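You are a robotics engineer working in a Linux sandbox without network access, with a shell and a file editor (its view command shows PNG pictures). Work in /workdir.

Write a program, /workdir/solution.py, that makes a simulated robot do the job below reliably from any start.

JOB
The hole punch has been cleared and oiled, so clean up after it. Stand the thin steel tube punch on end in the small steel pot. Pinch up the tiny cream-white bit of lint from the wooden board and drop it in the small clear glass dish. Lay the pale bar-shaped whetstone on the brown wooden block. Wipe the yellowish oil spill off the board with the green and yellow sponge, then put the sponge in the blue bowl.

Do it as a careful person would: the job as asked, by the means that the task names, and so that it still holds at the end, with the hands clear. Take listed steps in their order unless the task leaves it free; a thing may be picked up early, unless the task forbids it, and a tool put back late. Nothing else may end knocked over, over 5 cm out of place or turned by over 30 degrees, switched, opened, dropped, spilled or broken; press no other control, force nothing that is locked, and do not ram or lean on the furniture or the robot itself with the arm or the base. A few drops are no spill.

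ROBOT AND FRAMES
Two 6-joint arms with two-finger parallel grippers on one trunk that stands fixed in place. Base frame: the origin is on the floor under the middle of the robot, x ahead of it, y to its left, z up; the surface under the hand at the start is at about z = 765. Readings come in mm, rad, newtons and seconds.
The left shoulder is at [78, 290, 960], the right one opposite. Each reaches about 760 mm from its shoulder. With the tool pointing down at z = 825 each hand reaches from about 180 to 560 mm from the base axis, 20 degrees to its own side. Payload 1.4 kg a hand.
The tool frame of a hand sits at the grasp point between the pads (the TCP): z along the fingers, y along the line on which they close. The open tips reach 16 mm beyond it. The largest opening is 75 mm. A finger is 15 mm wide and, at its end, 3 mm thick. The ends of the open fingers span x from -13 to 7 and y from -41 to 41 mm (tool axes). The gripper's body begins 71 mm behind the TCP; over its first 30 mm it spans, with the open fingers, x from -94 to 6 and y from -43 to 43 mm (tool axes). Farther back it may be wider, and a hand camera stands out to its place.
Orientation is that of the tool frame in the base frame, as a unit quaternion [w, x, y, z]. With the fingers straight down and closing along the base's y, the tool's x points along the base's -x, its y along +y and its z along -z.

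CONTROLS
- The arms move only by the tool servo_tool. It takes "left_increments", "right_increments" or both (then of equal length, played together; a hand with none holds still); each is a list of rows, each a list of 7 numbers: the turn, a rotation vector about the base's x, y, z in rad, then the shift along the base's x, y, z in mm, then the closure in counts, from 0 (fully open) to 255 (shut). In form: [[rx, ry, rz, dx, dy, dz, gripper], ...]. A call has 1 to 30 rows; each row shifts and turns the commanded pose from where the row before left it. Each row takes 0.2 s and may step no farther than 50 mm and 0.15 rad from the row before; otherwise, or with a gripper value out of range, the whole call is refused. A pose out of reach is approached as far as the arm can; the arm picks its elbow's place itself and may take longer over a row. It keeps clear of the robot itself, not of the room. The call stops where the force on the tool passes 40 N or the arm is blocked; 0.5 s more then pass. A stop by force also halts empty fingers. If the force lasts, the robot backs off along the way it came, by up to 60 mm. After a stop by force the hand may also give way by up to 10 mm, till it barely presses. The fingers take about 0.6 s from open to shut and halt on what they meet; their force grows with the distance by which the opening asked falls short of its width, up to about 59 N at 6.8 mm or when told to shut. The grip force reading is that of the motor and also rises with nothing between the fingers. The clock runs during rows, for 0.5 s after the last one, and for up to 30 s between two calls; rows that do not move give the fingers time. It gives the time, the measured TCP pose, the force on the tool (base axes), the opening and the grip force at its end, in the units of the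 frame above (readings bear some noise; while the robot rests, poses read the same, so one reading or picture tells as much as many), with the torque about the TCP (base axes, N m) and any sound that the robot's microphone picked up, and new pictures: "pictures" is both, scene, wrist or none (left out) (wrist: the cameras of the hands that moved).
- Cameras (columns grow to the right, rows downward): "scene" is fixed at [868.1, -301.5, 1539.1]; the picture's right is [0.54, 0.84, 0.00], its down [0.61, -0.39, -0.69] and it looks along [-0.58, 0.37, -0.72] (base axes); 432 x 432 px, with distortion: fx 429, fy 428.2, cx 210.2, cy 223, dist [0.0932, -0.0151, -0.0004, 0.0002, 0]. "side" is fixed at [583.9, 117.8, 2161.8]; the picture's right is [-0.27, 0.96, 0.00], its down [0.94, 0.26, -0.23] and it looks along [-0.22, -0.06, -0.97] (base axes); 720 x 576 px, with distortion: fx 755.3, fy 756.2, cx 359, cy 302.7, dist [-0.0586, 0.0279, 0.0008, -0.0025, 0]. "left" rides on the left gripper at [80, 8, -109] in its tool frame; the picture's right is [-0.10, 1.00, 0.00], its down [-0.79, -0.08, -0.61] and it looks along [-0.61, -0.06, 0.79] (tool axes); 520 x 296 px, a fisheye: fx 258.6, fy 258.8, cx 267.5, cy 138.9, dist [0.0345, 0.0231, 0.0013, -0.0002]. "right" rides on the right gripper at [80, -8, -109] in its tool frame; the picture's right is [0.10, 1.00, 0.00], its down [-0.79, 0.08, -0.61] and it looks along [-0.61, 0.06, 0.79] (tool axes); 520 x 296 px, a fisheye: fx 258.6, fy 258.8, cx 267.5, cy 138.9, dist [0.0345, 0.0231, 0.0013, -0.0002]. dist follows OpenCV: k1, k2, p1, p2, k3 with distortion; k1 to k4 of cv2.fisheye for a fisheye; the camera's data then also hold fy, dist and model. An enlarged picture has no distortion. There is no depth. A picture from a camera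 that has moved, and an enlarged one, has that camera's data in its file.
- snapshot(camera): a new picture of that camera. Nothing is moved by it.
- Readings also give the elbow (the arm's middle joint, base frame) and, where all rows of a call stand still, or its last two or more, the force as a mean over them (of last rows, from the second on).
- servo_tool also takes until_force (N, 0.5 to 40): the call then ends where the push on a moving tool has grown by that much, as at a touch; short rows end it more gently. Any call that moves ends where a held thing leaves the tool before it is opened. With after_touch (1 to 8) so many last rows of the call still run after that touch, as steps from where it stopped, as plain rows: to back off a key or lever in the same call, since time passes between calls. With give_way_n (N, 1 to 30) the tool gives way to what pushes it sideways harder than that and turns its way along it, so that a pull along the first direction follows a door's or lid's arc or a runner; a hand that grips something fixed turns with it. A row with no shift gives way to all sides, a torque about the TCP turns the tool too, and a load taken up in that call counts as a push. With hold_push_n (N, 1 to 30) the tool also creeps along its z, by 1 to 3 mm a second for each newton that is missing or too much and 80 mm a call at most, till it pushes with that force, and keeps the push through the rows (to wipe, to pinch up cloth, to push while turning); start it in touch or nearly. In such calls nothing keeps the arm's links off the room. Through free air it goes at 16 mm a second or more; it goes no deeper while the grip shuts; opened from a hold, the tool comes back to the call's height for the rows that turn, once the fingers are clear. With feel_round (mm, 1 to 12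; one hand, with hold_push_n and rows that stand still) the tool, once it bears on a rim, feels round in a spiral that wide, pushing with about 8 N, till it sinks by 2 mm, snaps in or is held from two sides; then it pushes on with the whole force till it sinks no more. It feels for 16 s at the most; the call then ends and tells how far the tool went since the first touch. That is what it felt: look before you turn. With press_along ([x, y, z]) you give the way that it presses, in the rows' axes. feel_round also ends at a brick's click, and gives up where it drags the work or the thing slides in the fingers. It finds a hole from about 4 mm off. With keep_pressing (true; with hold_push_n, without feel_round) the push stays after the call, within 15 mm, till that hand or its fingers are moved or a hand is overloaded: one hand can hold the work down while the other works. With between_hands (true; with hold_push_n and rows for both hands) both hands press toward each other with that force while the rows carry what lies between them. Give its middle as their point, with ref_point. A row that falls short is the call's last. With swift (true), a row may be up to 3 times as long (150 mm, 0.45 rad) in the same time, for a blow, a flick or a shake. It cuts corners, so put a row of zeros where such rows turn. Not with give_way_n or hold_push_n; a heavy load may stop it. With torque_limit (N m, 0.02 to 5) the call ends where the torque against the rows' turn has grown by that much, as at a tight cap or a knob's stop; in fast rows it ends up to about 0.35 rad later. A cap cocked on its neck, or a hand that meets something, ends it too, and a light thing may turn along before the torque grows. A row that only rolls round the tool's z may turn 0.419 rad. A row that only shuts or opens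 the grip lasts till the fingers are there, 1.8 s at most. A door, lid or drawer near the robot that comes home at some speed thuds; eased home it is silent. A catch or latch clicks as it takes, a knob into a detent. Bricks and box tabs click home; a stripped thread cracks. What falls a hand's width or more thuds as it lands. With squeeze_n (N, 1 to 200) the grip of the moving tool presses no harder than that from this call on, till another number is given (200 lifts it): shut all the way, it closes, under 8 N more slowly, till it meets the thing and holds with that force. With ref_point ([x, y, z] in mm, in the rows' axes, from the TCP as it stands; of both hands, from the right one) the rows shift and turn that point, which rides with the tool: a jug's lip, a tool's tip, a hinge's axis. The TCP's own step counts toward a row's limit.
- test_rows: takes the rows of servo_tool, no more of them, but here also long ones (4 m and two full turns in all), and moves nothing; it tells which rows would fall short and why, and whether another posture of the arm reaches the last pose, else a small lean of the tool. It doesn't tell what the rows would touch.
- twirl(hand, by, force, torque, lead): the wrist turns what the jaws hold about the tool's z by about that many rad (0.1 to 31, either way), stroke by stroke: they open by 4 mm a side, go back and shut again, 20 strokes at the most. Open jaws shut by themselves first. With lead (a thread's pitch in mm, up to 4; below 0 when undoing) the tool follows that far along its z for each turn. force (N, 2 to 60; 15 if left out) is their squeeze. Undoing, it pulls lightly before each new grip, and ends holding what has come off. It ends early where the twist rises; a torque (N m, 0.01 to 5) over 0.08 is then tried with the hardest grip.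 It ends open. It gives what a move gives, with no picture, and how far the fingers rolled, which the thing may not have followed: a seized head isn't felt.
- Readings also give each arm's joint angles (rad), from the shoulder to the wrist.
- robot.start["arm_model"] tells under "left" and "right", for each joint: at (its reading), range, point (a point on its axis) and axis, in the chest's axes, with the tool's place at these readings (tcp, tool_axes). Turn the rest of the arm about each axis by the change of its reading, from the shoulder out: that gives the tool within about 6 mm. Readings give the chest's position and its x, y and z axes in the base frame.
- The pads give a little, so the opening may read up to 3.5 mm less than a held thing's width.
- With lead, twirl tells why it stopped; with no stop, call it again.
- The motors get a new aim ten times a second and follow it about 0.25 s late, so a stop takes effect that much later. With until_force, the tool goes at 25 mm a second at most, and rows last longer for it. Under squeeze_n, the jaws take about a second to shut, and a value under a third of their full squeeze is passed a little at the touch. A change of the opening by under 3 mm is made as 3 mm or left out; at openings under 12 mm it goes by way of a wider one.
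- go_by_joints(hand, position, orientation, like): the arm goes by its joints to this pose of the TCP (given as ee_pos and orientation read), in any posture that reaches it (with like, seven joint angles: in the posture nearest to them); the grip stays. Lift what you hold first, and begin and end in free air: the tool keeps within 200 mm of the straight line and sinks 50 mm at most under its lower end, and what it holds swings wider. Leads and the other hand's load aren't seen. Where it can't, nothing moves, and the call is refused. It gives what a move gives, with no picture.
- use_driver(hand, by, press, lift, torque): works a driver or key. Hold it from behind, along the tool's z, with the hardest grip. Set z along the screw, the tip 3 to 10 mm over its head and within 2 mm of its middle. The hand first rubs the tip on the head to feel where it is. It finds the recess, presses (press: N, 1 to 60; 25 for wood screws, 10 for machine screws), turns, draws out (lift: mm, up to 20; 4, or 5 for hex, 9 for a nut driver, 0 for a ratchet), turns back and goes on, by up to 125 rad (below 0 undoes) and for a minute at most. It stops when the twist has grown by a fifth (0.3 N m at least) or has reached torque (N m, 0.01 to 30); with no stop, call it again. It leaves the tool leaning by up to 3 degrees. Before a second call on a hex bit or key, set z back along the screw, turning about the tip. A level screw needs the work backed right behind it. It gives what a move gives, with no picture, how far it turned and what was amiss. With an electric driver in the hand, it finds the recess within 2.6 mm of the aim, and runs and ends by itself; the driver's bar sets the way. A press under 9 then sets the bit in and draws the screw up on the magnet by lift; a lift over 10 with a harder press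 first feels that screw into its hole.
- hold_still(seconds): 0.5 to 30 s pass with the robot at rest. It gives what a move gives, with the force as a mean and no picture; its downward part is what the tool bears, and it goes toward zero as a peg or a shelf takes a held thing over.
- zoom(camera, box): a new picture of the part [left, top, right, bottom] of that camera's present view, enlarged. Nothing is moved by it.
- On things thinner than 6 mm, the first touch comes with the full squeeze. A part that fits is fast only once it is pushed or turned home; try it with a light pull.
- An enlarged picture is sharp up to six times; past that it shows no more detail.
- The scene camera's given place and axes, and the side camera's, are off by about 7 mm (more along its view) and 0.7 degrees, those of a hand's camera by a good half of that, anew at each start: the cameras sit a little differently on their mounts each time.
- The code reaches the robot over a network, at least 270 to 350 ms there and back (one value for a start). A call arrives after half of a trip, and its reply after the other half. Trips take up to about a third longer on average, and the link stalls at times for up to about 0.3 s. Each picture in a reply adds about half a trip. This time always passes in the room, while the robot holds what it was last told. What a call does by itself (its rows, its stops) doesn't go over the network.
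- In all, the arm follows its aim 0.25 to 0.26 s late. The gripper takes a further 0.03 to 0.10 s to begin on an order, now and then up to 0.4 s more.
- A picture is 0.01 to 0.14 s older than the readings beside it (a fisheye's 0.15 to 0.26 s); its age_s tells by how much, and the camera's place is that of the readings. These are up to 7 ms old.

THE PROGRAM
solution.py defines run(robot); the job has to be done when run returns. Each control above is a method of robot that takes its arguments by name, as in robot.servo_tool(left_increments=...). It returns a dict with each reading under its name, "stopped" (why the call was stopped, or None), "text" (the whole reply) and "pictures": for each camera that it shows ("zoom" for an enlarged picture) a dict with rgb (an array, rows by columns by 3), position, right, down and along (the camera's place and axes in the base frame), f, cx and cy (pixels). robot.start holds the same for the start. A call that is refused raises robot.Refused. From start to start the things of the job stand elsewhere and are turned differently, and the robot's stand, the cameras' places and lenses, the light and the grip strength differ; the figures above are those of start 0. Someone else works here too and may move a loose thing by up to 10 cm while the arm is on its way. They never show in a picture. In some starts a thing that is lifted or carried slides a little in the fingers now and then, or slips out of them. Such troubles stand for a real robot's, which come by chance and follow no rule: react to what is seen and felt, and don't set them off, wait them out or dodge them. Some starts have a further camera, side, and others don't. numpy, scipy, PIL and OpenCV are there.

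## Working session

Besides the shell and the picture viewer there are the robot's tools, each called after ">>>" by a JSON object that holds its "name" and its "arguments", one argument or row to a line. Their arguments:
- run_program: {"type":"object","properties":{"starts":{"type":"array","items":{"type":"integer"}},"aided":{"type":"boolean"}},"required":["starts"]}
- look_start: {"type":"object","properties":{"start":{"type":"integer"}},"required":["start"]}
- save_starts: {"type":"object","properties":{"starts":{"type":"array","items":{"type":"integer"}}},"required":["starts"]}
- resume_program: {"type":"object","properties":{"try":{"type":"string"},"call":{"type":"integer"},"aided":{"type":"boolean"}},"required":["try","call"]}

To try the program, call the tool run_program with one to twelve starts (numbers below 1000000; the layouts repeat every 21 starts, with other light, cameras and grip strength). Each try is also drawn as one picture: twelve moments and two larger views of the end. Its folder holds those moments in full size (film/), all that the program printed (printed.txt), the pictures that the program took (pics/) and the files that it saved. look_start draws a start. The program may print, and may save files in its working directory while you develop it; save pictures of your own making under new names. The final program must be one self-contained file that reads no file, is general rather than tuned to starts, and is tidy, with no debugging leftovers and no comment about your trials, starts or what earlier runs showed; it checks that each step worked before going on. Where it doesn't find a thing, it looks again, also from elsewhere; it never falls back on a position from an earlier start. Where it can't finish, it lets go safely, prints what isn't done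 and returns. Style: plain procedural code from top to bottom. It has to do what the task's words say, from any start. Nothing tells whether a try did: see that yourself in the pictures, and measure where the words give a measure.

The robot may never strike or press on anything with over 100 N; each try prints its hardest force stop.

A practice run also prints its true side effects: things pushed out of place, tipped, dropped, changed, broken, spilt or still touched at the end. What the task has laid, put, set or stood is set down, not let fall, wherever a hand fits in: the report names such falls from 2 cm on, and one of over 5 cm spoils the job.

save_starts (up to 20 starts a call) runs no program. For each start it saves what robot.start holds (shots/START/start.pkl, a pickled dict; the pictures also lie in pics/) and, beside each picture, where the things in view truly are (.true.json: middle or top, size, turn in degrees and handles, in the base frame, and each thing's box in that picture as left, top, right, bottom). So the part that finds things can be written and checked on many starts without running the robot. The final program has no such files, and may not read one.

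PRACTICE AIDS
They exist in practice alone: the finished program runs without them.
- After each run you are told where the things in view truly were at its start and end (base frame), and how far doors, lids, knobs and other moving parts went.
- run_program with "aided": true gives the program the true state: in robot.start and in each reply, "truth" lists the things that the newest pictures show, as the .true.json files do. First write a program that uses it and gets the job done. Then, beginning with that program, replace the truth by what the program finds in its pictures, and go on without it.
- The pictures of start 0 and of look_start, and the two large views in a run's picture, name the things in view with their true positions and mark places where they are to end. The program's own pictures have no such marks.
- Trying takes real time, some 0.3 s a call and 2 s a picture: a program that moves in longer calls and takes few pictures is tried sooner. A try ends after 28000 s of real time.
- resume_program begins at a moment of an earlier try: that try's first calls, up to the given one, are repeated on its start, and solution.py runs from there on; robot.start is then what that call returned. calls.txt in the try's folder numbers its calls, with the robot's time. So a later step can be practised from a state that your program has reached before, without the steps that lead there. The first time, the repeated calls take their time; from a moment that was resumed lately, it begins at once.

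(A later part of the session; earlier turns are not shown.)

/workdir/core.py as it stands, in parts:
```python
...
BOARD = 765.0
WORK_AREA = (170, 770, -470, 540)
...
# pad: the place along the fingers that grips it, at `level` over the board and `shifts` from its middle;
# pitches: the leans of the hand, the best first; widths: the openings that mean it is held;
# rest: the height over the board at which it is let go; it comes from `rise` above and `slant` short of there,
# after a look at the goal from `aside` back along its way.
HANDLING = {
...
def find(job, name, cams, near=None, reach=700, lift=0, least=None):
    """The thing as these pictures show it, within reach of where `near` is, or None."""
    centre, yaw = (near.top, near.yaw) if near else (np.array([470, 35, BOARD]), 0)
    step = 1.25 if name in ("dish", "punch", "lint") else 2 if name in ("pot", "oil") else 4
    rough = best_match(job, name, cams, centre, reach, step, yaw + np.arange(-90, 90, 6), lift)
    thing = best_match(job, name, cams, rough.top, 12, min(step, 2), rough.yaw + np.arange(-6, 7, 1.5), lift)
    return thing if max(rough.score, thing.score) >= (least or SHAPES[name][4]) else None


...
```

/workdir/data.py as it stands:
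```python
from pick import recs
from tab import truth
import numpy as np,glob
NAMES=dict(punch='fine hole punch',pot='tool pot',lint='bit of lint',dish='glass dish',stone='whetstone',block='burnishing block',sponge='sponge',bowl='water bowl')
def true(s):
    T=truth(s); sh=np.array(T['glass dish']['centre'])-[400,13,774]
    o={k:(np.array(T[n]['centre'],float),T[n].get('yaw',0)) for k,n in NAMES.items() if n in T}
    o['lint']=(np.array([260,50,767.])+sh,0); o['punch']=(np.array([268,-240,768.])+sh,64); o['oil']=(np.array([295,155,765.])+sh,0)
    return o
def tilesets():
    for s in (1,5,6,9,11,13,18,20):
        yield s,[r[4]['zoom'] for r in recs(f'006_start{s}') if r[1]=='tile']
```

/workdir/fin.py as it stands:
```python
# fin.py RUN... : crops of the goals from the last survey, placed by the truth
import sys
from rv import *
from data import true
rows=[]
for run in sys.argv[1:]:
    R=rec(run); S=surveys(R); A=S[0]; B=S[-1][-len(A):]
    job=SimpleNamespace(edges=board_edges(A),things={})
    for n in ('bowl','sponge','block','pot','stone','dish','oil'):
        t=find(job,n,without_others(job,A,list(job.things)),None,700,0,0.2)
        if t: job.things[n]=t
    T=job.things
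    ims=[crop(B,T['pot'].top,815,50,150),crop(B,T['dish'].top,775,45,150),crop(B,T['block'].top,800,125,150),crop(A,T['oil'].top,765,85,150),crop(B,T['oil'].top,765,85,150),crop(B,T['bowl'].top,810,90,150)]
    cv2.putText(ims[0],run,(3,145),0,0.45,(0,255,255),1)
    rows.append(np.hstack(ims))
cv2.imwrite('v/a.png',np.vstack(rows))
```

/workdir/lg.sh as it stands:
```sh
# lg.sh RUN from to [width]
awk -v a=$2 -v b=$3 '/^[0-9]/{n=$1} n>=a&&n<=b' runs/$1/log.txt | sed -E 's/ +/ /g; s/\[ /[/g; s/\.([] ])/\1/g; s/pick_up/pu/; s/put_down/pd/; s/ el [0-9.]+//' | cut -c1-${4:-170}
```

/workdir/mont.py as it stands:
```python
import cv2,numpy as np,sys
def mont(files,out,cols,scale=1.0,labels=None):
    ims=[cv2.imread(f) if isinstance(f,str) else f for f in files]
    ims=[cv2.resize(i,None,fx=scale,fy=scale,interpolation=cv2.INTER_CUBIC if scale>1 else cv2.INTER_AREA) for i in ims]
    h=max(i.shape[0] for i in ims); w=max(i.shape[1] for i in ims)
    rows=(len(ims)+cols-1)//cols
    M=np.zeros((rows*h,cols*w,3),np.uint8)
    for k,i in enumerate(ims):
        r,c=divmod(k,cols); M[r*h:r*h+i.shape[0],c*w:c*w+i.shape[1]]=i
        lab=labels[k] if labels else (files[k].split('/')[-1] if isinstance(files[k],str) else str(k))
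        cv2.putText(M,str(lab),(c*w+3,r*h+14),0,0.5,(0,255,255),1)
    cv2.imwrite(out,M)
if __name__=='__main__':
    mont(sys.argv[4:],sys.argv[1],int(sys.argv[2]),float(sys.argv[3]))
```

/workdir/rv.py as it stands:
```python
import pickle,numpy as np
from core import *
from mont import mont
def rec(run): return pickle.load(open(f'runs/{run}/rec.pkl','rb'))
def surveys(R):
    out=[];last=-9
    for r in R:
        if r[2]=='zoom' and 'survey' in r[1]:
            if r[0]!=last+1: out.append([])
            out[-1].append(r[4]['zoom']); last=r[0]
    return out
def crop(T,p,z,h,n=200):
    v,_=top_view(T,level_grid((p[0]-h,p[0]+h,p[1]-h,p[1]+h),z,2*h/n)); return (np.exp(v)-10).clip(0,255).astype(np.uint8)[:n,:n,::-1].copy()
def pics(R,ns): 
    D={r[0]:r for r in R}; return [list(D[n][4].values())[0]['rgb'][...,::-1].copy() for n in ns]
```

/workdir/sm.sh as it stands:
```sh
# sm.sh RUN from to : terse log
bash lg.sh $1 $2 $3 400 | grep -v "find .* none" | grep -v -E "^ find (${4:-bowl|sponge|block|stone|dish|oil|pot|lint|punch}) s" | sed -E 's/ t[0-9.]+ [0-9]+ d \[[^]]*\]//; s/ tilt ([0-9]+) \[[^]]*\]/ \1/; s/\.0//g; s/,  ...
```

```bash
cd /workdir; python fin.py 035_start{149,150,151,153,154,155,157,158}; n=$(grep -B1 -m1 " recover done" runs/035_start155/log.txt | head -1 | cut -d' ' -f1); bash sm.sh 035_start155 $((n-7)) $((n+42)) "bowl|sponge|block|stone|dish|oil|pot|punch"
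```

```text
48 pu/touch_down l p [309 54 783] [-44 -2 -1] F [-1 2 3] w 27 | to [304 45 777] err [0 0 -0] 0.4
49 pu/touch_down l p [308 53 783] [-44 -2 -1] F [-3 2 4] w 27 
50 pu/grip l p [310 53 783] [-44 -2 -0] F [-1 1 5] w 7.2 
51 pu/lift l p [306 55 811] [-44 -2 -0] F [-4 4 0] w 7.2 
 TRUE 51 lint [308 51 795] yaw -91 4 | to [304 45 811] err [-3 2 -7] 0.4
52 pd/travel/lift l p [308 55 829] [-44 -2 -0] F [2 -2 0] w 7.2 
 TRUE 52 lint [308 51 813] yaw -91 4 | to [302 47 824] err [2 0 -2] 0.3
53 pd/travel l p [438 18 836] [-37 8 -0] F [0 -1 -0] w 0 ['STOP 6 (left hand): the held thing left the tool']
 TRUE 53 lint [392 30 767] yaw -86 6 | to [443 11 824] err [-10 -1 6] 0.6
54 recover/let_go/grip l p [438 18 836] [-37 8 -0] F [-0 -0 1] w 24.1 
55 recover/let_go l p [430 23 898] [-37 8 -0] F [-7 4 -3] w 24.1 | to [426 14 895] err [0 1 -3] 0.1
 recover done
56 survey/park/travel l p [215 508 967] [56 14 -1] F [-1 -2 -2] w 75.1 | to [209 513 960] err [0 -3 3] 0.5
 is_in_place lint False cpu 46
 find lint s [385 26.7 768 ] 0 s0.28
 choose_grasp right (75 0 0)
66 pu/travel r p [382 54 885] [76 5 -6] F [-7 -8 -2] w 74.5 | to [385 27 871] err [2 -0 2] 0.7
 register [-4.1 -4.4 4.2] [-1.7 -1.8 0.6]
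 find lint w [385.5 27.2 768 ] 0 s0.24
68 pu r p [385 62 834] [77 7 -4] F [5 6 1] w 74.5 | to [386 27 821] err [0 2 5] 0.9
 register [0.3 0.8 -0.8] [-0.1 0.2 0.4]
 is_where_mapped lint False
71 recover/let_go/grip r p [385 61 833] [77 7 -4] F [-0 2 1] w 74.5 
72 recover/let_go r p [381 56 890] [77 6 -4] F [4 5 2] w 74.5 | to [386 28 890] err [-3 -3 -7] 1.1
 recover done
73 survey/park/travel r p [206 -525 971] [-54 22 -1] F [-1 2 -1] w 74.5 | to [209 -513 960] err [-0 3 -1] 0.3
 is_in_place lint False cpu 59
 find lint s [385 26.7 768 ] 0 s0.27
 choose_grasp right (15 0 0)
83 pu/travel r p [386 56 885] [15 8 3] F [-2 -2 0] w 74.5 | to [385 27 871] err [0 1 6] 1.3
 register [1 -1.2 -0.6] [0.3 -0.2 -0.4]
 find lint w [385.5 27.2 768 ] 0 s0.33
85 pu r p [387 58 831] [16 7 3] F [-2 -3 0] w 74.5 | to [386 27 821] err [2 0 1] 0.2
 register [0.8 -0.2 0.8] [-0.2 0.2 0 ]
87 pu/lower r p [385 58 808] [16 6 3] F [4 4 0] w 26.7 | to [386 27 803] err [-0 -1 -3] 0.5
88 pu/lower r p [386 60 799] [16 7 3] F [0 -0 3] w 26.7 | to [386 27 791] err [1 0 1] 0.2
89 pu/touch_down r p [384 58 785] [16 7 3] F [1 0 1] w 26.7 | to [386 27 777] err [-2 -1 0] 0.1
90 pu/touch_down r p [384 59 784] [16 7 3] F [1 -1 3] w 26.7 
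91 pu/grip r p [384 58 783] [16 7 3] F [-6 -6 1] w 6.4 
92 pu/lift r p [382 56 811] [16 6 2] F [-7 -8 1] w 6.4 
 TRUE 92 lint [390 29 796] yaw -87 4 | to [383 26 811] err [-0 -1 -7] 0.5
93 pd/travel/lift r p [382 57 832] [16 6 3] F [-0 -0 -1] w 6.4 
 TRUE 93 lint [389 30 816] yaw -88 4 | to [382 24 824] err [-0 1 0] 0.2
94 pd/travel r p [440 38 834] [39 17 -1] F [-6 -6 -1] w 6.4 
 TRUE 94 lint [445 16 814] yaw -63 8 | to [441 7 824] err [-2 1 -2] 0.5
95 pd/travel r p [442 38 832] [40 17 -0] F [4 3 0] w 6.4 
 TRUE 95 lint [448 15 811] yaw -63 9 | to [441 7 819] err [1 0 1] 0.3
 register [-2.2 4.4 -0.1] [0.4 0.1 0.6]
 is_where_mapped dish True
```

View /workdir/v/a.png

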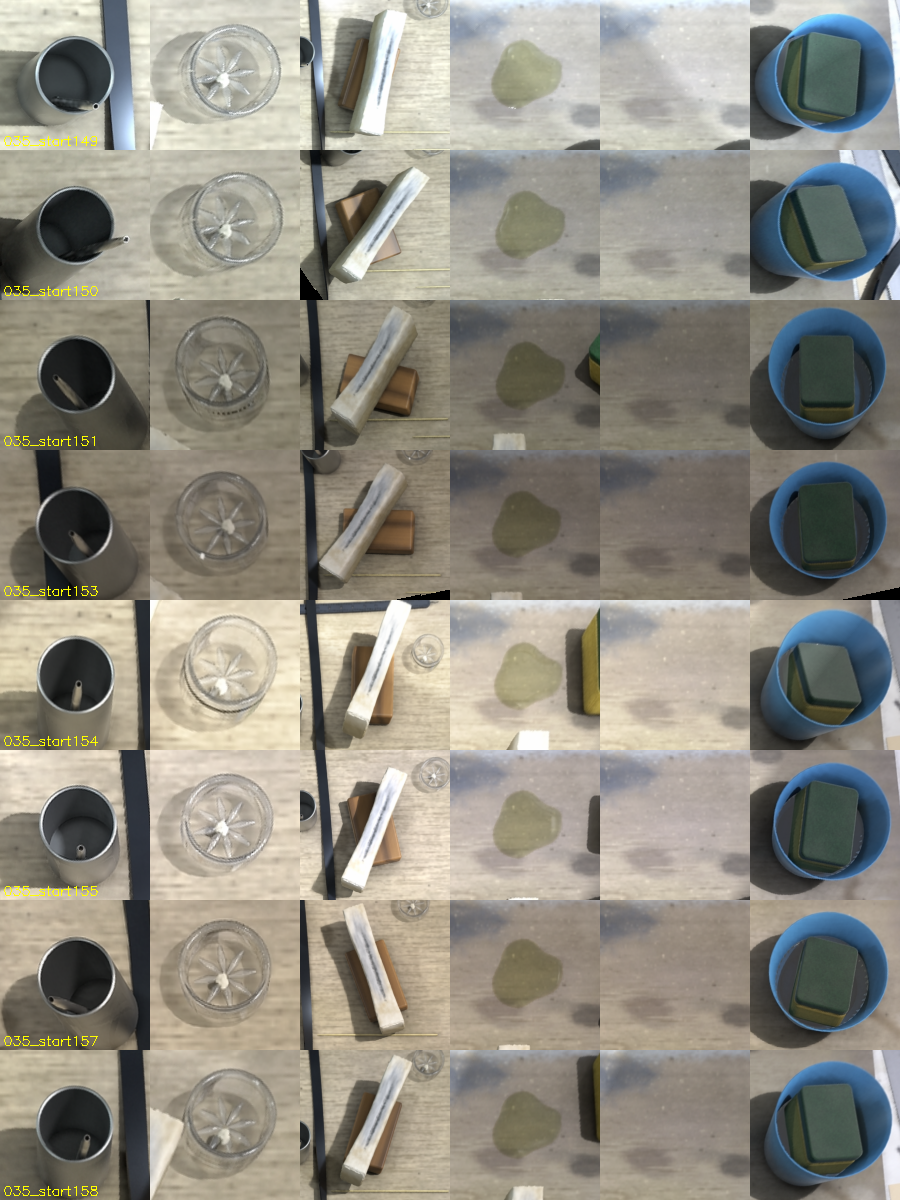

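```bash
cd /workdir; python - <<'E'
from rv import *
R={r[0]:r for r in rec('035_start155')}
calls=[dict(R[n][5]) for n in (51,52,53)]
open('solution.py','w').write(f'''
def run(robot):
    r=robot.servo_tool(left_increments=[[0,0,0,0,0,0,255]]*1,squeeze_n=200)
    print(r['t'],r['left_width'],r['left_grasp_force'])
    for k in {calls!r}:
        r=robot.servo_tool(**k)
        print(r['t'],r['left_width'],r['left_grasp_force'],r['left_ee_pos'],r['stopped'])
''')
print([(R[n][3]['t'],R[n][3]['left_grasp_force']) for n in (50,51,52,53)])
E
```

```text
[(113.7, 4.9), (115.9, 4.4), (117.5, 4.2), (120.1, 5.8)]
```

>>> {"name": "resume_program", "arguments": {
  "try": "035_start155",
  "call": 50,
  "aided": true
}}

```text
start 155: the program ran to its end; ended at 121 s after 4 calls; force stops 0; side effects: lint is still touched; sponge was laid on the spill, not wiped over it; picture: runs/036_start155/film.png
truly, at the start (base frame, mm): fine hole punch middle [318.0, -240.0, 768.0], turned 64.0 degrees; tool pot middle [516.0, -218.0, 790.0], turned -7.0 degrees; glass dish middle [450.0, 13.0, 774.0], turned -90.0 degrees; whetstone middle [549.0, 130.0, 788.0], turned 0.0 degrees; burnishing block middle [544.0, -94.0, 776.0], turned 12.0 degrees; sponge middle [354.0, 284.0, 781.0]; water bowl middle [503.0, 274.0, 793.0], turned -177.0 degrees; cobbler's hammer middle [451.0, -398.0, 778.0], turned 47.0 degrees; looped strap middle [559.0, -283.0, 773.0], its own corners [[210.0, -205.0, 763.0], [435.0, -581.0, 791.0], [716.0, -327.0, 765.0], [717.0, -163.0, 766.0]], 96% lying open
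truly, at the end (base frame, mm): fine hole punch middle [533.0, -217.0, 807.0], turned 14.0 degrees; tool pot middle [516.0, -218.0, 790.0], turned -7.0 degrees; glass dish middle [450.0, 13.0, 774.0], turned -90.0 degrees; whetstone middle [549.0, 130.0, 788.0], turned 0.0 degrees; burnishing block middle [544.0, -94.0, 776.0], turned 12.0 degrees; sponge middle [354.0, 284.0, 781.0]; water bowl middle [503.0, 274.0, 793.0], turned -177.0 degrees; oily skewer middle [670.0, -50.0, 766.0], turned -90.0 degrees; stitched belt middle [365.0, -470.0, 775.0], its own corners [[344.0, 16.0, 766.0], [301.0, -966.0, 770.0], [416.0, -743.0, 779.0], [380.0, -316.0, 766.0]], 100% lying open; short skewer middle [700.0, 50.0, 766.0], turned -90.0 degrees; leather scrap middle [690.0, 210.0, 766.0], turned -90.0 degrees; looped strap middle [559.0, -283.0, 773.0], its own corners [[210.0, -205.0, 763.0], [435.0, -581.0, 791.0], [716.0, -327.0, 765.0], [717.0, -163.0, 766.0]], 96% lying open; belt blank middle [438.0, -565.0, 734.0], its own corners [[861.0, -563.0, 771.0], [223.0, -566.0, 758.0], [226.0, -485.0, 464.0], [862.0, -581.0, 772.0]], 100% lying open; belt blank middle [444.0, -557.0, 728.0], its own corners [[798.0, -530.0, 768.0], [197.0, -535.0, 436.0], [216.0, -583.0, 751.0], [887.0, -554.0, 770.0]], 100% lying open; belt blank middle [424.0, -607.0, 721.0], its own corners [[850.0, -584.0, 773.0], [190.0, -567.0, 418.0], [195.0, -618.0, 715.0], [420.0, -631.0, 779.0]], 100% lying open; belt blank middle [401.0, -648.0, 716.0], its own corners [[669.0, -498.0, 785.0], [174.0, -608.0, 366.0], [582.0, -718.0, 777.0], [650.0, -707.0, 778.0]], 99% lying open
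114.7 6.4 57.5
116.9 6.4 56.8 [309.1, 53.3, 811.1] None
118.5 6.4 56.6 [307.9, 54.0, 830.2] None
121.1 6.4 57.1 [445.0, 15.1, 836.4] None
```

```bash
cd /workdir; sed -i 's/squeeze_n=200/squeeze_n=4/' solution.py
```

```text
(no output)
```

>>> {"name": "resume_program", "arguments": {
  "try": "035_start155",
  "call": 50
}}

```text
start 155: the program ran to its end; ended at 121 s after 4 calls; force stops 0; side effects: lint is still touched; sponge was laid on the spill, not wiped over it; picture: runs/037_start155/film.png
truly, at the start (base frame, mm): fine hole punch middle [318.0, -240.0, 768.0], turned 64.0 degrees; tool pot middle [516.0, -218.0, 790.0], turned -7.0 degrees; glass dish middle [450.0, 13.0, 774.0], turned -90.0 degrees; whetstone middle [549.0, 130.0, 788.0], turned 0.0 degrees; burnishing block middle [544.0, -94.0, 776.0], turned 12.0 degrees; sponge middle [354.0, 284.0, 781.0]; water bowl middle [503.0, 274.0, 793.0], turned -177.0 degrees; cobbler's hammer middle [451.0, -398.0, 778.0], turned 47.0 degrees; looped strap middle [559.0, -283.0, 773.0], its own corners [[210.0, -205.0, 763.0], [435.0, -581.0, 791.0], [716.0, -327.0, 765.0], [717.0, -163.0, 766.0]], 96% lying open
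truly, at the end (base frame, mm): fine hole punch middle [533.0, -217.0, 807.0], turned 14.0 degrees; tool pot middle [516.0, -218.0, 790.0], turned -7.0 degrees; bit of lint middle [447.0, 11.0, 822.0], turned -84.0 degrees; glass dish middle [450.0, 13.0, 774.0], turned -90.0 degrees; whetstone middle [549.0, 130.0, 788.0], turned 0.0 degrees; burnishing block middle [544.0, -94.0, 776.0], turned 12.0 degrees; sponge middle [354.0, 284.0, 781.0]; water bowl middle [503.0, 274.0, 793.0], turned -177.0 degrees; oily skewer middle [670.0, -50.0, 766.0], turned -90.0 degrees; stitched belt middle [365.0, -470.0, 775.0], its own corners [[344.0, 16.0, 766.0], [301.0, -966.0, 770.0], [416.0, -743.0, 779.0], [380.0, -316.0, 766.0]], 100% lying open; short skewer middle [700.0, 50.0, 766.0], turned -90.0 degrees; leather scrap middle [690.0, 210.0, 766.0], turned -90.0 degrees; looped strap middle [559.0, -283.0, 773.0], its own corners [[210.0, -205.0, 763.0], [435.0, -581.0, 791.0], [716.0, -327.0, 765.0], [717.0, -163.0, 766.0]], 96% lying open; belt blank middle [438.0, -565.0, 734.0], its own corners [[861.0, -563.0, 771.0], [223.0, -566.0, 758.0], [226.0, -485.0, 464.0], [862.0, -581.0, 772.0]], 100% lying open; belt blank middle [444.0, -557.0, 728.0], its own corners [[798.0, -530.0, 768.0], [197.0, -535.0, 436.0], [216.0, -583.0, 751.0], [887.0, -554.0, 770.0]], 100% lying open; belt blank middle [424.0, -607.0, 721.0], its own corners [[850.0, -584.0, 773.0], [190.0, -567.0, 418.0], [195.0, -618.0, 715.0], [420.0, -631.0, 779.0]], 100% lying open
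114.7 7.2 5.4
117.0 7.2 4.4 [309.1, 53.3, 810.4] None
118.7 7.2 4.2 [309.0, 52.9, 829.8] None
121.2 7.2 4.7 [445.3, 15.3, 835.8] None
```

```bash
cd /workdir; python - <<'E'
s=open('core.py').read()
a='''    centre, yaw = (near.top, near.yaw) if near else (np.array([470, 35, BOARD]), 0)
'''
b='''    centre, yaw = (near.top, near.yaw) if near else (np.r_[np.reshape(WORK_AREA, (2, 2)).mean(1), BOARD], 0)
'''
assert a in s; s=s.replace(a,b)
a='''# pitches: the leans of the hand, the best first; widths: the openings that mean it is held;
'''
b='''# pitches: the leans of the hand, the best first; widths: the openings that mean it is held;
# squeeze: the grip in N, gentle for the lint, which a hard pinch can flick away;
'''
assert a in s; s=s.replace(a,b)
open('core.py','w').write(s)
E
cp core.py core_v6.py; cp core.py solution.py; python -c "import solution; print('ok')"; grep -n "open(\|pickle\|truth\|import" solution.py; ls runs/035_start150 runs/035_start150/pics | head -20; ls runs/035_start150/pics | tail -4; cat runs/035_start150/pics/$(ls runs/035_start150/pics | grep zoom.json | tail -1)
```

```text
ok
7:import itertools
8:from types import SimpleNamespace
10:import cv2
11:import numpy as np
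12:from scipy.optimize import least_squares
13:from scipy.spatial import ConvexHull
14:from scipy.spatial.transform import Rotation
runs/035_start150:
calls.txt
film
film.png
log.txt
pics
printed.txt
rec.pkl
solution.py

runs/035_start150/pics:
000_left.json
000_left.png
000_right.json
000_right.png
000_scene.json
000_scene.png
000_side.json
000_side.png
004_zoom.json
145_zoom.json
145_zoom.png
146_zoom.json
146_zoom.png
{"position": [772.7, -487.0, 1517.5], "right": [0.8314, 0.5556, 0.0], "down": [0.3792, -0.5674, -0.7309], "along": [-0.4061, 0.6077, -0.6825], "f": 1367.8, "cx": -178.1, "cy": -141.2, "age_s": 0.098}
```

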